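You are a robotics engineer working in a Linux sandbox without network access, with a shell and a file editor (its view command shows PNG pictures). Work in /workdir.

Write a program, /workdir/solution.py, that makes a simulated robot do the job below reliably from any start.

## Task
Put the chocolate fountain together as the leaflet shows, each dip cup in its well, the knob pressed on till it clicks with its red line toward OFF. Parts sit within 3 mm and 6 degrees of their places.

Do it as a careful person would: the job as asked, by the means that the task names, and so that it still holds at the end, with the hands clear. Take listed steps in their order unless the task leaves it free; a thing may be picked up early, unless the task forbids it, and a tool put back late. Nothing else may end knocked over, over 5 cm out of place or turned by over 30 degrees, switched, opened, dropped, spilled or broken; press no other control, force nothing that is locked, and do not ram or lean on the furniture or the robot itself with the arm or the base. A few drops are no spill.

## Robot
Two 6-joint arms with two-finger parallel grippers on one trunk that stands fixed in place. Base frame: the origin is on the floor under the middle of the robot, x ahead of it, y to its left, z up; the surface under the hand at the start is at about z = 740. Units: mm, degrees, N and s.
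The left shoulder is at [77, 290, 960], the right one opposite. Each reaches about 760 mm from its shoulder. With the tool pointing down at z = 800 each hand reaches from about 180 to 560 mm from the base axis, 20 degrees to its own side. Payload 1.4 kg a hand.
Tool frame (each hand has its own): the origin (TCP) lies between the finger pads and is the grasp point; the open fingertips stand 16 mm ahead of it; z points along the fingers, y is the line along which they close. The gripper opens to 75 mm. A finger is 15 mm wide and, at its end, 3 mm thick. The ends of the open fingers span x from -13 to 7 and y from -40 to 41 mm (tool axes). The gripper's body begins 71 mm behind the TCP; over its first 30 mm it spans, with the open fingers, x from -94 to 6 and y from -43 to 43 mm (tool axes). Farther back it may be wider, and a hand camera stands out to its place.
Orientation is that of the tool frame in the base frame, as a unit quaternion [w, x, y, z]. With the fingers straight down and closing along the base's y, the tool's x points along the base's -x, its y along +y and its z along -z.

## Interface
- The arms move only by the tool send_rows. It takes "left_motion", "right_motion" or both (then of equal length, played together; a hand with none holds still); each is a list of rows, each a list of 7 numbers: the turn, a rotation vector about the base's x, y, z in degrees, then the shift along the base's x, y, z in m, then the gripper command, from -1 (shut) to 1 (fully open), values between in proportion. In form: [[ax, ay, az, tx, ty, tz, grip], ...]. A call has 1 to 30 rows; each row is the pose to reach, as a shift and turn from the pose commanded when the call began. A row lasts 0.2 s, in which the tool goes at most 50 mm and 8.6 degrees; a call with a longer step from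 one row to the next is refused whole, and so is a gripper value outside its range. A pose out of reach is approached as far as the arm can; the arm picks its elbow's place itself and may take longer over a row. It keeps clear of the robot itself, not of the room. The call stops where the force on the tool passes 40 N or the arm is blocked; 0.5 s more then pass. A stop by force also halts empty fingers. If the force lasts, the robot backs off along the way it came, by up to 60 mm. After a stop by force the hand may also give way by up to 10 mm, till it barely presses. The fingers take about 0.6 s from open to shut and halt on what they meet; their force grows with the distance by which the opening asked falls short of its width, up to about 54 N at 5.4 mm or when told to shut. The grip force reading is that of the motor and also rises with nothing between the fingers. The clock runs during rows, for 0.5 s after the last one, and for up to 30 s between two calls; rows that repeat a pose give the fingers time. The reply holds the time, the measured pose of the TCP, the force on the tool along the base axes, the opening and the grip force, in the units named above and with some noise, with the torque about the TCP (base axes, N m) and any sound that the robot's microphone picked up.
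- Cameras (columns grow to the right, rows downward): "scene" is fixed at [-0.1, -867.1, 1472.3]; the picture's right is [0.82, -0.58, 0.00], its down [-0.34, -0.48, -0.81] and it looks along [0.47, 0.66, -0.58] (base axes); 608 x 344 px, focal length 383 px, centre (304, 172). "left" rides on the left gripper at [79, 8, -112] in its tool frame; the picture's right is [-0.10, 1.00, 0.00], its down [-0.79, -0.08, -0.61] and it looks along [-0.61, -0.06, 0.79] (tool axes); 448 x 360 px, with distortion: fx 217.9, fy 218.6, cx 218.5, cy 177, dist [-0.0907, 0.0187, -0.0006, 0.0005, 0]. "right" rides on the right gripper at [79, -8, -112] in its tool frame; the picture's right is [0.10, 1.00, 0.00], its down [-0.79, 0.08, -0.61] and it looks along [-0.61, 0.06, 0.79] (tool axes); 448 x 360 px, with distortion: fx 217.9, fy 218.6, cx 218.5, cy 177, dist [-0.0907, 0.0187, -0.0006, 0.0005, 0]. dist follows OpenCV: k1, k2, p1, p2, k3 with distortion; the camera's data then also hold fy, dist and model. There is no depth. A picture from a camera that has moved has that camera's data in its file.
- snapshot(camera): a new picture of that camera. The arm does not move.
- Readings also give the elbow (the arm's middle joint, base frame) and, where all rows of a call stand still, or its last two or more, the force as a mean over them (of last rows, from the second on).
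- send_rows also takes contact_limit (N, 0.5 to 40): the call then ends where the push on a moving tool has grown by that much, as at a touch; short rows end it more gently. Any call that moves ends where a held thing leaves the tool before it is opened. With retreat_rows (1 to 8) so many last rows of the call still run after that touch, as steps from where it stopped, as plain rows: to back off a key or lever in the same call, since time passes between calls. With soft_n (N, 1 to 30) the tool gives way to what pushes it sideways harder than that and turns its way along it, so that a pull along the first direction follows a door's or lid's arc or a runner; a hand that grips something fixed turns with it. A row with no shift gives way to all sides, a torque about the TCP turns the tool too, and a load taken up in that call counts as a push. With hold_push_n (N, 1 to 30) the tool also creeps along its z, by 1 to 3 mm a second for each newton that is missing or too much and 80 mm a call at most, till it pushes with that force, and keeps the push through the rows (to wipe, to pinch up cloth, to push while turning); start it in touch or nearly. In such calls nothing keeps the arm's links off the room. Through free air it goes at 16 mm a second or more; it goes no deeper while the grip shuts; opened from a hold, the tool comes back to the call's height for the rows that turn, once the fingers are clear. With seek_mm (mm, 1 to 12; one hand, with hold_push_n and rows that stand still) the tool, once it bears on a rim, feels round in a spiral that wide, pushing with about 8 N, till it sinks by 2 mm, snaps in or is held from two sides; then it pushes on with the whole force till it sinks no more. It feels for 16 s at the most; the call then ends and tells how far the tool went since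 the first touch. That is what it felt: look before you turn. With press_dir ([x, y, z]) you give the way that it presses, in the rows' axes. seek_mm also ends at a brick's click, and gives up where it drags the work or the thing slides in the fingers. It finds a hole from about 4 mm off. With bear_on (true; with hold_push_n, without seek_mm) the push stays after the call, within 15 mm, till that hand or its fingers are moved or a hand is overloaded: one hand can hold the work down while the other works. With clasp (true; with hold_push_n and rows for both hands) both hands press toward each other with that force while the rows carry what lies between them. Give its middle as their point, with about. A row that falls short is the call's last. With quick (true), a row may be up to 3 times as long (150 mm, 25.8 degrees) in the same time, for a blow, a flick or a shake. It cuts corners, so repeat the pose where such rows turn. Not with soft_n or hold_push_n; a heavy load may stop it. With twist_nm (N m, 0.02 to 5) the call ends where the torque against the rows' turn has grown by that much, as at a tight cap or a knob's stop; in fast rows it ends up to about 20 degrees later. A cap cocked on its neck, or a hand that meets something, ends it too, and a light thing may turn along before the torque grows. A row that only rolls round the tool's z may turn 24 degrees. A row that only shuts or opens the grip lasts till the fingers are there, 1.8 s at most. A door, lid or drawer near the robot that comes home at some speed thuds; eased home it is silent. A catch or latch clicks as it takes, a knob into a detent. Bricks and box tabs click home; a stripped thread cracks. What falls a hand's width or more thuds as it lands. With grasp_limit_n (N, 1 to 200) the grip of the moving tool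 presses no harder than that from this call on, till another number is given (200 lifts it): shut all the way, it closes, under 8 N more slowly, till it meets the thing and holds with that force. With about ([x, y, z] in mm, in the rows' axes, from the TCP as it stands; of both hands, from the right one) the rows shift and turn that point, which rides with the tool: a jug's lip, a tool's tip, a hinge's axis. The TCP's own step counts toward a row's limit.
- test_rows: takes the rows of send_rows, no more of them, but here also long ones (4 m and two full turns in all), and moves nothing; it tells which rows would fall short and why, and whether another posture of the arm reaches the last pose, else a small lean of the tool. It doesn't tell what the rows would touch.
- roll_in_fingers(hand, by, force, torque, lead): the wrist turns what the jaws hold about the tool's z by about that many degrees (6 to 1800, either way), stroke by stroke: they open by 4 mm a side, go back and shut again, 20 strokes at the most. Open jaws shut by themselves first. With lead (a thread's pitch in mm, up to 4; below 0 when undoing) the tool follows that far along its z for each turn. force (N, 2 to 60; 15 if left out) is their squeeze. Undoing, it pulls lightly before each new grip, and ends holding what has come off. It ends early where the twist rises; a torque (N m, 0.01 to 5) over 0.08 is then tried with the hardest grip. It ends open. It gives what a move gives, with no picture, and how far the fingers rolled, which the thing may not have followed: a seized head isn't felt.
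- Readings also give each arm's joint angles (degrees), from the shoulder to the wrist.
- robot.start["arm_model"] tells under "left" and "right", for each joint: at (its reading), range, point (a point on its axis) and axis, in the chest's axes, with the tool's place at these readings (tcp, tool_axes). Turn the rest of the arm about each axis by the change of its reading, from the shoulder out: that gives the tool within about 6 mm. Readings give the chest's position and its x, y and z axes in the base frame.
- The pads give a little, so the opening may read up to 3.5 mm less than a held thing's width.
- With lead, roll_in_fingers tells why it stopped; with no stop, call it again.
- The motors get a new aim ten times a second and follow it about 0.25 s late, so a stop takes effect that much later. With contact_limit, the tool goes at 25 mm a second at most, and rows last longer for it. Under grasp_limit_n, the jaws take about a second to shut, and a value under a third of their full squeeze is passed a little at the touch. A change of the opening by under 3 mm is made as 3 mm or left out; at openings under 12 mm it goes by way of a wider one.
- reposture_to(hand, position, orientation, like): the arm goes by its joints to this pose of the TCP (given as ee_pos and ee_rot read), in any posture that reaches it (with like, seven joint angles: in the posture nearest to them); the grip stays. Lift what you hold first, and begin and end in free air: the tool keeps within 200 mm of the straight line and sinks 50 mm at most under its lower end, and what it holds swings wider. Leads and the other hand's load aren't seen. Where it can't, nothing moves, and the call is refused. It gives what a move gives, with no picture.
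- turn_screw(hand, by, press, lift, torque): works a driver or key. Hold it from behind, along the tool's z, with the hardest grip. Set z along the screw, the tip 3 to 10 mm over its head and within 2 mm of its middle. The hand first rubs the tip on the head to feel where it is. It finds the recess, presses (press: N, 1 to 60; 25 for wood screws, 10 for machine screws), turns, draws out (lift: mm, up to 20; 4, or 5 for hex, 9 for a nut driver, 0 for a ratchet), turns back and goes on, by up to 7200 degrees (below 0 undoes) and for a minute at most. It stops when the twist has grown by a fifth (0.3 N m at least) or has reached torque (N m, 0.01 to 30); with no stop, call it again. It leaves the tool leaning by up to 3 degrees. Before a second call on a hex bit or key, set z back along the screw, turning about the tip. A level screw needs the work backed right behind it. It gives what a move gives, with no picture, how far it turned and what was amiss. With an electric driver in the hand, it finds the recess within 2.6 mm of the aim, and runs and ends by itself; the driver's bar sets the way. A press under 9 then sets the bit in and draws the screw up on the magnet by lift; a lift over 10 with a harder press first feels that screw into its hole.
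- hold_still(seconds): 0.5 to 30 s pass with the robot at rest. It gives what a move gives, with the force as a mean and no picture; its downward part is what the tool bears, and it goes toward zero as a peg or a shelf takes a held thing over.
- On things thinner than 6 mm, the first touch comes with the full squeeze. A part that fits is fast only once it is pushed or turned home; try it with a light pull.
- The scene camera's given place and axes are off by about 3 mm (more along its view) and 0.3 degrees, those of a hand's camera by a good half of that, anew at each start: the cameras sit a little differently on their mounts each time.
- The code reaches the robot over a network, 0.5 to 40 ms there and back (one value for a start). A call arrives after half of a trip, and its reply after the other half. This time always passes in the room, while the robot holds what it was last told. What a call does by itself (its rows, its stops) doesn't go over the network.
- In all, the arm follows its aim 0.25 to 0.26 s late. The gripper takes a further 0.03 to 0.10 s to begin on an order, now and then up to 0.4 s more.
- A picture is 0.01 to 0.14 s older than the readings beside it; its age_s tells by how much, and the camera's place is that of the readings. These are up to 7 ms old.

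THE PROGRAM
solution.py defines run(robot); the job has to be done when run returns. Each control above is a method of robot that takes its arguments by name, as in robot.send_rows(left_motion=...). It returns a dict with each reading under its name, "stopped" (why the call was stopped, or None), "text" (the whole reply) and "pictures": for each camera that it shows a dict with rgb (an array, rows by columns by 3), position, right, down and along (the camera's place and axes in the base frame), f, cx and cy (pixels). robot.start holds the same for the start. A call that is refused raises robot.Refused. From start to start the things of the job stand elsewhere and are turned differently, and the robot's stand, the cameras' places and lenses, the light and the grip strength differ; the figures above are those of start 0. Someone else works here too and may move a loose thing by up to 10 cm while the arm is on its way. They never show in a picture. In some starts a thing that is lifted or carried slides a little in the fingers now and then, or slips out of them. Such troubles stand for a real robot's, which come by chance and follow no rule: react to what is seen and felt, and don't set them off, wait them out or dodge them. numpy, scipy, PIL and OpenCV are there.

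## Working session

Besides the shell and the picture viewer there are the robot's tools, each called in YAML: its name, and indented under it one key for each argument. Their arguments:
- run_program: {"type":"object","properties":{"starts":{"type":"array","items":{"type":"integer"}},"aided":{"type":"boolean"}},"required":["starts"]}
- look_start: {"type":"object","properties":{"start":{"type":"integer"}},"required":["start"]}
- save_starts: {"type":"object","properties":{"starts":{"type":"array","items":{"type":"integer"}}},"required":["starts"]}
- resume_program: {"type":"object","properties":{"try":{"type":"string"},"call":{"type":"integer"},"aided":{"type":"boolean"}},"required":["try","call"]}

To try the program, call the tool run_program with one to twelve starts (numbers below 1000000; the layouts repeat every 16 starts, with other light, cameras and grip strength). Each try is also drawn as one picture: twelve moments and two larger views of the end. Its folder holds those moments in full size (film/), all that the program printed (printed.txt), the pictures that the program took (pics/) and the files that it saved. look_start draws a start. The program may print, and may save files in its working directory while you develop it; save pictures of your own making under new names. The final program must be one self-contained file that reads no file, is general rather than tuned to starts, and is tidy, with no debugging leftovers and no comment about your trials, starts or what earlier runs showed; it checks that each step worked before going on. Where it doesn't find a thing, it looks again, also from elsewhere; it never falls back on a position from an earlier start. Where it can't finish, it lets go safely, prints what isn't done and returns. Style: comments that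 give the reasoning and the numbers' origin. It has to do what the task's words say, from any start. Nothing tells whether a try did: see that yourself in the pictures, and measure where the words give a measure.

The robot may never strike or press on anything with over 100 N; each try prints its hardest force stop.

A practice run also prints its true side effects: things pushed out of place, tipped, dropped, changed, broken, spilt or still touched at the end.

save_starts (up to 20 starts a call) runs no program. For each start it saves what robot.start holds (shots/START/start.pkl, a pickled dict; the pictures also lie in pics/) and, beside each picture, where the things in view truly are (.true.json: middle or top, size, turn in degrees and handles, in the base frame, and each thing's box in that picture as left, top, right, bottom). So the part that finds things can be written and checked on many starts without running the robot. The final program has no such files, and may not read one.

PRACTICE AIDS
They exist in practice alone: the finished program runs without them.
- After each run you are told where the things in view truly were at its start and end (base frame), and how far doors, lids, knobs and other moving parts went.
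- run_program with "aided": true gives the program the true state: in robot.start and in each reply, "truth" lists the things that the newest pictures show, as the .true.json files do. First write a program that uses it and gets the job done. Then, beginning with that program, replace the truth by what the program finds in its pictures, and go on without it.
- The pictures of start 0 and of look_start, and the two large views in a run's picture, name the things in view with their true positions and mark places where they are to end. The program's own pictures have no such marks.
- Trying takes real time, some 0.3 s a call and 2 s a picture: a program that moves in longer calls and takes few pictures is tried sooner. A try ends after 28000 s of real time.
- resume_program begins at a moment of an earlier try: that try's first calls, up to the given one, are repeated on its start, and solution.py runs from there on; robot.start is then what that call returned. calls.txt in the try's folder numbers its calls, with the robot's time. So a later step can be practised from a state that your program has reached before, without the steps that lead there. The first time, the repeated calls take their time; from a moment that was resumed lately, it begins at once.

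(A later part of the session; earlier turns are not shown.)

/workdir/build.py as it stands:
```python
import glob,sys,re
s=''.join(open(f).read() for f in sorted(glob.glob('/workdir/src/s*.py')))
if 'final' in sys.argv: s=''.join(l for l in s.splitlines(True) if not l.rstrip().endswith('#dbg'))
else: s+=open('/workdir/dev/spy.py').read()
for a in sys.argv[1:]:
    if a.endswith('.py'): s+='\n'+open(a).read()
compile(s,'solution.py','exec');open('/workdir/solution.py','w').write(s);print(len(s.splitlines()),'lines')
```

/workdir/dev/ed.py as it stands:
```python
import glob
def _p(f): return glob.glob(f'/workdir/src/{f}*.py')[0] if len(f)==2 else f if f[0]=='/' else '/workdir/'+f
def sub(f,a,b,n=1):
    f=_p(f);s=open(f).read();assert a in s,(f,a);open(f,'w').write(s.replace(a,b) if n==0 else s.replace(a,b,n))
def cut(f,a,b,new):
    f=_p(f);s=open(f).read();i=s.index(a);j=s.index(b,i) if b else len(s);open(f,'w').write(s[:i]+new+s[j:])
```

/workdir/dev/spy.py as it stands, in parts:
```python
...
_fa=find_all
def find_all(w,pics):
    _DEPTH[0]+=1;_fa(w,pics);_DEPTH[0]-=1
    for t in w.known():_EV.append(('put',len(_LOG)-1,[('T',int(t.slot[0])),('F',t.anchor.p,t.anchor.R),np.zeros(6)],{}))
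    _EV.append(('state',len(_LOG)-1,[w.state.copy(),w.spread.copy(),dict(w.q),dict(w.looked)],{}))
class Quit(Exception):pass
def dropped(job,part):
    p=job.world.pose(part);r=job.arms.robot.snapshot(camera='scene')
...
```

run_program:
  starts: [202,211,37,77,212,213,214,215]

```text
start 202: the program ran to its end; ended at 19 s after 19 calls; force stops 0; side effects: none; picture: runs/057_start202/film.png
truly, at the start (base frame, mm): fountain base middle [500.0, 19.0, 777.0], turned -86.0 degrees; fountain basin middle [371.0, 361.0, 769.0], turned 24.0 degrees; long tower sleeve middle [529.0, 226.0, 762.0], turned -98.0 degrees; large fountain tier middle [628.0, 413.0, 756.0], turned -172.0 degrees; short tower sleeve middle [604.0, 264.0, 755.0], turned -12.0 degrees; medium fountain tier middle [398.0, -227.0, 756.0], turned -140.0 degrees; short tower sleeve middle [331.0, 7.0, 755.0], turned -63.0 degrees; small fountain tier middle [362.0, -371.0, 756.0], turned 93.0 degrees; fountain auger middle [587.0, -292.0, 864.0], turned -88.0 degrees; fountain crown middle [352.0, 141.0, 753.0], turned -79.0 degrees; pink dip cup middle [732.0, -294.0, 763.0], turned -168.0 degrees; teal dip cup middle [507.0, -387.0, 763.0], turned 99.0 degrees; yellow dip cup middle [643.0, -393.0, 763.0], turned 79.0 degrees; purple dip cup middle [571.0, -195.0, 763.0], turned -88.0 degrees; control knob middle [343.0, -127.0, 749.0], turned -84.0 degrees; auger holder middle [587.0, -292.0, 770.0], turned -88.0 degrees
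truly, at the end (base frame, mm): fountain base middle [500.0, 19.0, 777.0], turned -86.0 degrees; fountain basin middle [371.0, 361.0, 769.0], turned 24.0 degrees; long tower sleeve middle [529.0, 226.0, 762.0], turned -98.0 degrees; short tower sleeve middle [604.0, 264.0, 755.0], turned -12.0 degrees; medium fountain tier middle [398.0, -227.0, 756.0], turned -140.0 degrees; short tower sleeve middle [331.0, 7.0, 755.0], turned -63.0 degrees; small fountain tier middle [362.0, -371.0, 756.0], turned 93.0 degrees; fountain auger middle [587.0, -292.0, 864.0], turned -88.0 degrees; fountain crown middle [352.0, 141.0, 753.0], turned -79.0 degrees; pink dip cup middle [732.0, -294.0, 763.0], turned -168.0 degrees; teal dip cup middle [507.0, -387.0, 763.0], turned 99.0 degrees; yellow dip cup middle [643.0, -393.0, 763.0], turned 79.0 degrees; purple dip cup middle [571.0, -195.0, 763.0], turned -88.0 degrees; control knob middle [343.0, -127.0, 749.0], turned -84.0 degrees; auger holder middle [587.0, -292.0, 770.0], turned -88.0 degrees
 run
    try:_run(Spy(robot))
        ~~~~^^^^^^^^^^^^
  File "solution.py", line 2178, in run
    job.survey()
    ~~~~~~~~~~^^
  File "solution.py", line 1524, in survey
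    if all(thing.anchor for thing in self.world.things[:3]) and share > 0.55:
                                                                ^^^^^^^^^^^^
TypeError: '>' not supported between instances of 'NoneType' and 'float'

start 211: the program ran to its end; ended at 19 s after 19 calls; force stops 0; side effects: none; picture: runs/057_start211/film.png
truly, at the start (base frame, mm): fountain base middle [498.0, 70.0, 777.0], turned -93.0 degrees; fountain basin middle [384.0, 367.0, 769.0], turned -159.0 degrees; long tower sleeve middle [350.0, 193.0, 762.0], turned 84.0 degrees; large fountain tier middle [579.0, 398.0, 756.0], turned -86.0 degrees; short tower sleeve middle [701.0, 274.0, 755.0], turned 157.0 degrees; medium fountain tier middle [327.0, -197.0, 756.0], turned -34.0 degrees; short tower sleeve middle [324.0, -28.0, 755.0], turned -67.0 degrees; small fountain tier middle [371.0, -447.0, 756.0], turned 114.0 degrees; fountain auger middle [644.0, -286.0, 864.0], turned -102.0 degrees; fountain crown middle [283.0, 99.0, 753.0], turned -56.0 degrees; pink dip cup middle [569.0, -434.0, 763.0], turned -94.0 degrees; teal dip cup middle [358.0, -318.0, 763.0], turned -104.0 degrees; yellow dip cup middle [451.0, -237.0, 763.0], turned 34.0 degrees; purple dip cup middle [537.0, -277.0, 763.0], turned -133.0 degrees; control knob middle [532.0, -133.0, 749.0], turned -77.0 degrees; auger holder middle [644.0, -286.0, 770.0], turned -102.0 degrees
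truly, at the end (base frame, mm): fountain base middle [498.0, 70.0, 777.0], turned -93.0 degrees; fountain basin middle [384.0, 367.0, 769.0], turned -159.0 degrees; long tower sleeve middle [350.0, 193.0, 762.0], turned 84.0 degrees; large fountain tier middle [579.0, 398.0, 756.0], turned -86.0 degrees; short tower sleeve middle [701.0, 274.0, 755.0], turned 157.0 degrees; medium fountain tier middle [327.0, -197.0, 756.0], turned -34.0 degrees; short tower sleeve middle [324.0, -28.0, 755.0], turned -67.0 degrees; small fountain tier middle [371.0, -447.0, 756.0], turned 114.0 degrees; fountain auger middle [644.0, -286.0, 864.0], turned -102.0 degrees; fountain crown middle [283.0, 99.0, 753.0], turned -56.0 degrees; pink dip cup middle [569.0, -434.0, 763.0], turned -94.0 degrees; teal dip cup middle [358.0, -318.0, 763.0], turned -104.0 degrees; yellow dip cup middle [451.0, -237.0, 763.0], turned 34.0 degrees; purple dip cup middle [537.0, -277.0, 763.0], turned -133.0 degrees; control knob middle [532.0, -133.0, 749.0], turned -77.0 degrees
 run
    try:_run(Spy(robot))
        ~~~~^^^^^^^^^^^^
  File "solution.py", line 2178, in run
    job.survey()
    ~~~~~~~~~~^^
  File "solution.py", line 1524, in survey
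    if all(thing.anchor for thing in self.world.things[:3]) and share > 0.55:
                                                                ^^^^^^^^^^^^
TypeError: '>' not supported between instances of 'NoneType' and 'float'

start 37: the program ran to its end; ended at 19 s after 19 calls; force stops 0; side effects: none; picture: runs/057_start37/film.png
truly, at the start (base frame, mm): fountain base middle [506.0, -70.0, 777.0], turned -90.0 degrees; fountain basin middle [375.0, 205.0, 769.0], turned 100.0 degrees; long tower sleeve middle [566.0, 150.0, 762.0], turned -68.0 degrees; large fountain tier middle [752.0, 290.0, 756.0], turned 6.0 degrees; short tower sleeve middle [392.0, 362.0, 755.0], turned -152.0 degrees; medium fountain tier middle [330.0, -339.0, 756.0], turned -10.0 degrees; short tower sleeve middle [357.0, -174.0, 755.0], turned 140.0 degrees; small fountain tier middle [366.0, -528.0, 756.0], turned 140.0 degrees; fountain auger middle [604.0, -447.0, 864.0], turned -104.0 degrees; fountain crown middle [326.0, 68.0, 753.0], turned -21.0 degrees; pink dip cup middle [493.0, -421.0, 763.0], turned -21.0 degrees; teal dip cup middle [466.0, -535.0, 763.0], turned -168.0 degrees; yellow dip cup middle [438.0, -337.0, 763.0], turned -137.0 degrees; purple dip cup middle [552.0, -298.0, 763.0], turned 39.0 degrees; control knob middle [339.0, -52.0, 749.0], turned -25.0 degrees; auger holder middle [604.0, -447.0, 770.0], turned -104.0 degrees
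truly, at the end (base frame, mm): fountain base middle [506.0, -70.0, 777.0], turned -90.0 degrees; fountain basin middle [375.0, 205.0, 769.0], turned 100.0 degrees; long tower sleeve middle [566.0, 150.0, 762.0], turned -68.0 degrees; large fountain tier middle [752.0, 290.0, 756.0], turned 6.0 degrees; medium fountain tier middle [330.0, -339.0, 756.0], turned -10.0 degrees; short tower sleeve middle [357.0, -174.0, 755.0], turned 140.0 degrees; small fountain tier middle [366.0, -528.0, 756.0], turned 140.0 degrees; fountain auger middle [604.0, -447.0, 864.0], turned -104.0 degrees; fountain crown middle [326.0, 68.0, 753.0], turned -21.0 degrees; pink dip cup middle [493.0, -421.0, 763.0], turned -21.0 degrees; teal dip cup middle [466.0, -535.0, 763.0], turned -168.0 degrees; yellow dip cup middle [438.0, -337.0, 763.0], turned -137.0 degrees; purple dip cup middle [552.0, -298.0, 763.0], turned 39.0 degrees; control knob middle [339.0, -52.0, 749.0], turned -25.0 degrees; auger holder middle [604.0, -447.0, 770.0], turned -104.0 degrees
 run
    try:_run(Spy(robot))
        ~~~~^^^^^^^^^^^^
  File "solution.py", line 2178, in run
    job.survey()
    ~~~~~~~~~~^^
  File "solution.py", line 1524, in survey
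    if all(thing.anchor for thing in self.world.things[:3]) and share > 0.55:
                                                                ^^^^^^^^^^^^
TypeError: '>' not supported between instances of 'NoneType' and 'float'

start 77: the program ran to its end; ended at 19 s after 19 calls; force stops 0; side effects: none; picture: runs/057_start77/film.png
truly, at the start (base frame, mm): fountain base middle [507.0, 32.0, 777.0], turned -100.0 degrees; fountain basin middle [349.0, 380.0, 769.0], turned -125.0 degrees; long tower sleeve middle [731.0, 255.0, 762.0], turned 131.0 degrees; large fountain tier middle [544.0, 405.0, 756.0], turned -73.0 degrees; short tower sleeve middle [628.0, 265.0, 755.0], turned -76.0 degrees; medium fountain tier middle [327.0, -171.0, 756.0], turned -176.0 degrees; short tower sleeve middle [297.0, -56.0, 755.0], turned -33.0 degrees; small fountain tier middle [405.0, -345.0, 756.0], turned 8.0 degrees; fountain auger middle [612.0, -347.0, 864.0], turned -92.0 degrees; fountain crown middle [345.0, 189.0, 753.0], turned 4.0 degrees; pink dip cup middle [594.0, -191.0, 763.0], turned -97.0 degrees; teal dip cup middle [621.0, -475.0, 763.0], turned 131.0 degrees; yellow dip cup middle [470.0, -236.0, 763.0], turned -92.0 degrees; purple dip cup middle [521.0, -349.0, 763.0], turned 38.0 degrees; control knob middle [367.0, 50.0, 749.0], turned 82.0 degrees; auger holder middle [612.0, -347.0, 770.0], turned -92.0 degrees
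truly, at the end (base frame, mm): fountain base middle [507.0, 32.0, 777.0], turned -100.0 degrees; fountain basin middle [349.0, 380.0, 769.0], turned -125.0 degrees; long tower sleeve middle [731.0, 255.0, 762.0], turned 131.0 degrees; large fountain tier middle [544.0, 405.0, 756.0], turned -73.0 degrees; short tower sleeve middle [628.0, 265.0, 755.0], turned -76.0 degrees; medium fountain tier middle [327.0, -171.0, 756.0], turned -176.0 degrees; short tower sleeve middle [297.0, -56.0, 755.0], turned -33.0 degrees; small fountain tier middle [405.0, -345.0, 756.0], turned 8.0 degrees; fountain auger middle [612.0, -347.0, 864.0], turned -92.0 degrees; fountain crown middle [345.0, 189.0, 753.0], turned 4.0 degrees; pink dip cup middle [594.0, -191.0, 763.0], turned -97.0 degrees; teal dip cup middle [621.0, -475.0, 763.0], turned 131.0 degrees; yellow dip cup middle [470.0, -236.0, 763.0], turned -92.0 degrees; purple dip cup middle [521.0, -349.0, 763.0], turned 38.0 degrees; auger holder middle [612.0, -347.0, 770.0], turned -92.0 degrees
 run
    try:_run(Spy(robot))
        ~~~~^^^^^^^^^^^^
  File "solution.py", line 2178, in run
    job.survey()
    ~~~~~~~~~~^^
  File "solution.py", line 1524, in survey
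    if all(thing.anchor for thing in self.world.things[:3]) and share > 0.55:
                                                                ^^^^^^^^^^^^
TypeError: '>' not supported between instances of 'NoneType' and 'float'

start 212: the program ran to its end; ended at 19 s after 19 calls; force stops 0; side effects: none; picture: runs/057_start212/film.png
truly, at the start (base frame, mm): fountain base middle [511.0, -24.0, 777.0], turned -93.0 degrees; fountain basin middle [341.0, 335.0, 769.0], turned -64.0 degrees; long tower sleeve middle [496.0, 280.0, 762.0], turned 61.0 degrees; large fountain tier middle [523.0, 436.0, 756.0], turned 12.0 degrees; short tower sleeve middle [586.0, 262.0, 755.0], turned -94.0 degrees; medium fountain tier middle [393.0, -309.0, 756.0], turned -154.0 degrees; short tower sleeve middle [363.0, -96.0, 755.0], turned -159.0 degrees; small fountain tier middle [344.0, -539.0, 756.0], turned -46.0 degrees; fountain auger middle [676.0, -297.0, 864.0], turned -84.0 degrees; fountain crown middle [342.0, 10.0, 753.0], turned 99.0 degrees; pink dip cup middle [485.0, -536.0, 763.0], turned 8.0 degrees; teal dip cup middle [684.0, -450.0, 763.0], turned -164.0 degrees; yellow dip cup middle [511.0, -272.0, 763.0], turned 84.0 degrees; purple dip cup middle [456.0, -455.0, 763.0], turned 167.0 degrees; control knob middle [323.0, 85.0, 749.0], turned 65.0 degrees
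truly, at the end (base frame, mm): fountain base middle [511.0, -24.0, 777.0], turned -93.0 degrees; fountain basin middle [341.0, 335.0, 769.0], turned -64.0 degrees; long tower sleeve middle [496.0, 280.0, 762.0], turned 61.0 degrees; large fountain tier middle [523.0, 436.0, 756.0], turned 12.0 degrees; short tower sleeve middle [586.0, 262.0, 755.0], turned -94.0 degrees; medium fountain tier middle [393.0, -309.0, 756.0], turned -154.0 degrees; short tower sleeve middle [363.0, -96.0, 755.0], turned -159.0 degrees; small fountain tier middle [344.0, -539.0, 756.0], turned -46.0 degrees; fountain auger middle [676.0, -297.0, 864.0], turned -84.0 degrees; fountain crown middle [342.0, 10.0, 753.0], turned 99.0 degrees; pink dip cup middle [485.0, -536.0, 763.0], turned 8.0 degrees; teal dip cup middle [684.0, -450.0, 763.0], turned -164.0 degrees; yellow dip cup middle [511.0, -272.0, 763.0], turned 84.0 degrees; purple dip cup middle [456.0, -455.0, 763.0], turned 167.0 degrees; control knob middle [323.0, 85.0, 749.0], turned 65.0 degrees
 run
    try:_run(Spy(robot))
        ~~~~^^^^^^^^^^^^
  File "solution.py", line 2178, in run
    job.survey()
    ~~~~~~~~~~^^
  File "solution.py", line 1524, in survey
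    if all(thing.anchor for thing in self.world.things[:3]) and share > 0.55:
                                                                ^^^^^^^^^^^^
TypeError: '>' not supported between instances of 'NoneType' and 'float'

start 213: the program ran to its end; ended at 18 s after 19 calls; force stops 0; side effects: none; picture: runs/057_start213/film.png
truly, at the start (base frame, mm): fountain base middle [506.0, -70.0, 777.0], turned -90.0 degrees; fountain basin middle [375.0, 205.0, 769.0], turned 100.0 degrees; long tower sleeve middle [566.0, 150.0, 762.0], turned -68.0 degrees; large fountain tier middle [752.0, 290.0, 756.0], turned 6.0 degrees; short tower sleeve middle [392.0, 362.0, 755.0], turned -152.0 degrees; medium fountain tier middle [330.0, -339.0, 756.0], turned -10.0 degrees; short tower sleeve middle [357.0, -174.0, 755.0], turned 140.0 degrees; small fountain tier middle [366.0, -528.0, 756.0], turned 140.0 degrees; fountain auger middle [604.0, -447.0, 864.0], turned -104.0 degrees; fountain crown middle [326.0, 68.0, 753.0], turned -21.0 degrees; pink dip cup middle [493.0, -421.0, 763.0], turned -21.0 degrees; teal dip cup middle [466.0, -535.0, 763.0], turned -168.0 degrees; yellow dip cup middle [438.0, -337.0, 763.0], turned -137.0 degrees; purple dip cup middle [552.0, -298.0, 763.0], turned 39.0 degrees; control knob middle [339.0, -52.0, 749.0], turned -25.0 degrees
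truly, at the end (base frame, mm): fountain base middle [506.0, -70.0, 777.0], turned -90.0 degrees; fountain basin middle [375.0, 205.0, 769.0], turned 100.0 degrees; long tower sleeve middle [566.0, 150.0, 762.0], turned -68.0 degrees; large fountain tier middle [752.0, 290.0, 756.0], turned 6.0 degrees; short tower sleeve middle [392.0, 362.0, 755.0], turned -152.0 degrees; medium fountain tier middle [330.0, -339.0, 756.0], turned -10.0 degrees; short tower sleeve middle [357.0, -174.0, 755.0], turned 140.0 degrees; small fountain tier middle [366.0, -528.0, 756.0], turned 140.0 degrees; fountain auger middle [604.0, -447.0, 864.0], turned -104.0 degrees; fountain crown middle [326.0, 68.0, 753.0], turned -21.0 degrees; pink dip cup middle [493.0, -421.0, 763.0], turned -21.0 degrees; teal dip cup middle [466.0, -535.0, 763.0], turned -168.0 degrees; yellow dip cup middle [438.0, -337.0, 763.0], turned -137.0 degrees; purple dip cup middle [552.0, -298.0, 763.0], turned 39.0 degrees; control knob middle [339.0, -52.0, 749.0], turned -25.0 degrees; auger holder middle [604.0, -447.0, 770.0], turned -104.0 degrees
 run
    try:_run(Spy(robot))
        ~~~~^^^^^^^^^^^^
  File "solution.py", line 2178, in run
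    job.survey()
    ~~~~~~~~~~^^
  File "solution.py", line 1524, in survey
    if all(thing.anchor for thing in self.world.things[:3]) and share > 0.55:
                                                                ^^^^^^^^^^^^
TypeError: '>' not supported between instances of 'NoneType' and 'float'

start 214: the program ran to its end; ended at 19 s after 19 calls; force stops 0; side effects: none; picture: runs/057_start214/film.png
truly, at the start (base frame, mm): fountain base middle [563.0, -4.0, 777.0], turned 91.0 degrees; fountain basin middle [493.0, 361.0, 769.0], turned 122.0 degrees; long tower sleeve middle [490.0, 210.0, 762.0], turned -94.0 degrees; large fountain tier middle [680.0, 279.0, 756.0], turned -180.0 degrees; short tower sleeve middle [424.0, 181.0, 755.0], turned 13.0 degrees; medium fountain tier middle [420.0, -258.0, 756.0], turned -90.0 degrees; short tower sleeve middle [424.0, -98.0, 755.0], turned 85.0 degrees; small fountain tier middle [461.0, -388.0, 756.0], turned -179.0 degrees; fountain auger middle [651.0, -392.0, 864.0], turned -88.0 degrees; fountain crown middle [349.0, 159.0, 753.0], turned -107.0 degrees; pink dip cup middle [561.0, -387.0, 763.0], turned -82.0 degrees; teal dip cup middle [456.0, -505.0, 763.0], turned -2.0 degrees; yellow dip cup middle [522.0, -267.0, 763.0], turned -126.0 degrees; purple dip cup middle [618.0, -229.0, 763.0], turned 104.0 degrees; control knob middle [389.0, -154.0, 749.0], turned -4.0 degrees; auger holder middle [651.0, -392.0, 770.0], turned -88.0 degrees
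truly, at the end (base frame, mm): fountain base middle [563.0, -4.0, 777.0], turned 91.0 degrees; fountain basin middle [493.0, 361.0, 769.0], turned 122.0 degrees; long tower sleeve middle [490.0, 210.0, 762.0], turned -94.0 degrees; large fountain tier middle [680.0, 279.0, 756.0], turned -180.0 degrees; short tower sleeve middle [424.0, 181.0, 755.0], turned 13.0 degrees; medium fountain tier middle [420.0, -258.0, 756.0], turned -90.0 degrees; short tower sleeve middle [424.0, -98.0, 755.0], turned 85.0 degrees; small fountain tier middle [461.0, -388.0, 756.0], turned -179.0 degrees; fountain auger middle [651.0, -392.0, 864.0], turned -88.0 degrees; fountain crown middle [349.0, 159.0, 753.0], turned -107.0 degrees; pink dip cup middle [561.0, -387.0, 763.0], turned -82.0 degrees; teal dip cup middle [456.0, -505.0, 763.0], turned -2.0 degrees; yellow dip cup middle [522.0, -267.0, 763.0], turned -126.0 degrees; purple dip cup middle [618.0, -229.0, 763.0], turned 104.0 degrees; control knob middle [389.0, -154.0, 749.0], turned -4.0 degrees
 run
    try:_run(Spy(robot))
        ~~~~^^^^^^^^^^^^
  File "solution.py", line 2178, in run
    job.survey()
    ~~~~~~~~~~^^
  File "solution.py", line 1524, in survey
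    if all(thing.anchor for thing in self.world.things[:3]) and share > 0.55:
                                                                ^^^^^^^^^^^^
TypeError: '>' not supported between instances of 'NoneType' and 'float'

start 215: the program ran to its end; ended at 19 s after 19 calls; force stops 0; side effects: none; picture: runs/057_start215/film.png
truly, at the start (base frame, mm): fountain base middle [511.0, 23.0, 777.0], turned -97.0 degrees; fountain basin middle [393.0, 420.0, 769.0], turned 66.0 degrees; long tower sleeve middle [713.0, 256.0, 762.0], turned -4.0 degrees; large fountain tier middle [664.0, 402.0, 756.0], turned 46.0 degrees; short tower sleeve middle [417.0, 273.0, 755.0], turned -115.0 degrees; medium fountain tier middle [367.0, -225.0, 756.0], turned 106.0 degrees; short tower sleeve middle [334.0, -54.0, 755.0], turned 168.0 degrees; small fountain tier middle [298.0, -379.0, 756.0], turned -134.0 degrees; fountain auger middle [588.0, -247.0, 864.0], turned -93.0 degrees; fountain crown middle [322.0, 192.0, 753.0], turned -96.0 degrees; pink dip cup middle [445.0, -371.0, 763.0], turned 93.0 degrees; teal dip cup middle [445.0, -440.0, 763.0], turned -84.0 degrees; yellow dip cup middle [623.0, -366.0, 763.0], turned -56.0 degrees; purple dip cup middle [497.0, -205.0, 763.0], turned 154.0 degrees; control knob middle [302.0, 49.0, 749.0], turned -52.0 degrees; auger holder middle [588.0, -247.0, 770.0], turned -93.0 degrees
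truly, at the end (base frame, mm): fountain base middle [511.0, 23.0, 777.0], turned -97.0 degrees; fountain basin middle [393.0, 420.0, 769.0], turned 66.0 degrees; long tower sleeve middle [713.0, 256.0, 762.0], turned -4.0 degrees; large fountain tier middle [664.0, 402.0, 756.0], turned 46.0 degrees; short tower sleeve middle [417.0, 273.0, 755.0], turned -115.0 degrees; medium fountain tier middle [367.0, -225.0, 756.0], turned 106.0 degrees; short tower sleeve middle [334.0, -54.0, 755.0], turned 168.0 degrees; small fountain tier middle [298.0, -379.0, 756.0], turned -134.0 degrees; fountain auger middle [588.0, -247.0, 864.0], turned -93.0 degrees; fountain crown middle [322.0, 192.0, 753.0], turned -96.0 degrees; pink dip cup middle [445.0, -371.0, 763.0], turned 93.0 degrees; teal dip cup middle [445.0, -440.0, 763.0], turned -84.0 degrees; yellow dip cup middle [623.0, -366.0, 763.0], turned -56.0 degrees; purple dip cup middle [497.0, -205.0, 763.0], turned 154.0 degrees; control knob middle [302.0, 49.0, 749.0], turned -52.0 degrees
 run
    try:_run(Spy(robot))
        ~~~~^^^^^^^^^^^^
  File "solution.py", line 2178, in run
    job.survey()
    ~~~~~~~~~~^^
  File "solution.py", line 1524, in survey
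    if all(thing.anchor for thing in self.world.things[:3]) and share > 0.55:
                                                                ^^^^^^^^^^^^
TypeError: '>' not supported between instances of 'NoneType' and 'float'
```

```bash
cd /workdir/dev && cat > /tmp/p.py <<'EOF'
from ed import *
sub('dev/spy.py','_DEPTH[0]+=1;_fa(w,pics);_DEPTH[0]-=1','_DEPTH[0]+=1;r=_fa(w,pics);_DEPTH[0]-=1')
sub('dev/spy.py','''dict(w.q),dict(w.looked)],{}))
class Quit''','''dict(w.q),dict(w.looked)],{}))
    return r
class Quit''')
EOF
PYTHONPATH=. python3 /tmp/p.py; cd ..; python3 build.py
```

```text
2276 lines
```

run_program:
  starts: [202]

```text
start 202: the program ran to its end; ended at 585 s after 379 calls; force stops 0; side effects: none; picture: runs/058_start202/film.png
truly, at the start (base frame, mm): fountain base middle [500.0, 19.0, 777.0], turned -86.0 degrees; fountain basin middle [371.0, 361.0, 769.0], turned 24.0 degrees; long tower sleeve middle [529.0, 226.0, 762.0], turned -98.0 degrees; large fountain tier middle [628.0, 413.0, 756.0], turned -172.0 degrees; short tower sleeve middle [604.0, 264.0, 755.0], turned -12.0 degrees; medium fountain tier middle [398.0, -227.0, 756.0], turned -140.0 degrees; short tower sleeve middle [331.0, 7.0, 755.0], turned -63.0 degrees; small fountain tier middle [362.0, -371.0, 756.0], turned 93.0 degrees; fountain auger middle [587.0, -292.0, 864.0], turned -88.0 degrees; fountain crown middle [352.0, 141.0, 753.0], turned -79.0 degrees; pink dip cup middle [732.0, -294.0, 763.0], turned -168.0 degrees; teal dip cup middle [507.0, -387.0, 763.0], turned 99.0 degrees; yellow dip cup middle [643.0, -393.0, 763.0], turned 79.0 degrees; purple dip cup middle [571.0, -195.0, 763.0], turned -88.0 degrees; control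 knob middle [343.0, -127.0, 749.0], turned -84.0 degrees; auger holder middle [587.0, -292.0, 770.0], turned -88.0 degrees
truly, at the end (base frame, mm): fountain base middle [500.0, 19.0, 777.0], turned -86.0 degrees; fountain basin middle [518.0, 20.0, 835.0], turned -18.0 degrees; long tower sleeve middle [518.0, 20.0, 878.0], turned -63.0 degrees; large fountain tier middle [519.0, 19.0, 908.0], turned 145.0 degrees; short tower sleeve middle [519.0, 19.0, 931.0], turned -41.0 degrees; medium fountain tier middle [520.0, 19.0, 954.0], turned -107.0 degrees; short tower sleeve middle [519.0, 20.0, 977.0], turned -46.0 degrees; small fountain tier middle [518.0, 20.0, 1000.0], turned 175.0 degrees; fountain auger middle [519.0, 21.0, 922.0], turned -53.0 degrees; fountain crown middle [518.0, 20.0, 1021.0], turned -89.0 degrees; pink dip cup middle [452.0, 133.0, 775.0], turned -170.0 degrees; teal dip cup middle [532.0, 140.0, 775.0], turned 167.0 degrees; yellow dip cup middle [469.0, -102.0, 775.0], turned 107.0 degrees; purple dip cup middle [549.0, -95.0, 775.0], turned -77.0 degrees; control knob middle [434.0, 14.0, 775.0], turned -87.0 degrees; auger holder middle [586.0, -293.0, 770.0], turned -88.0 degrees
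```

```bash
cd /workdir/dev && export OMP_NUM_THREADS=1 OPENBLAS_NUM_THREADS=1 && python3 sm.py 058 | cut -c1-250; grep -h "  gap\|  tight" ../runs/058_start202/out.txt | tr '\n' ';'; cd ..; python3 build.py
```

```text
058_start202: 380 calls 585s
  knob: 9 strokes
  gap 21.8 15.0;  tight 21.4 58.0;  gap 47.2 11.2;  tight 47.2 11.2;  gap 48.0 8.5;  tight 48.0 8.3;  gap 47.4 7.3;  tight 47.4 7.3;  gap 47.0 11.0;  tight 47.0 10.9;  gap 40.6 16.5;  tight 40.2 58.6;  gap 40.2 12.1;  tight 39.6 58.8;  gap 41.6 15.0;  tight 40.8 58.4;  gap 40.8 9.7;  tight 40.4 59.5;  gap 40.0 9.6;  tight 38.4 55.5;  gap 40.2 10.7;  tight 39.6 58.1;  gap 41.2 13.7;  tight 40.8 56.5;  gap 10.4 60.2;  tight 10.4 60.2;  gap 53.0 15.8;  tight 52.4 57.2;2276 lines
```

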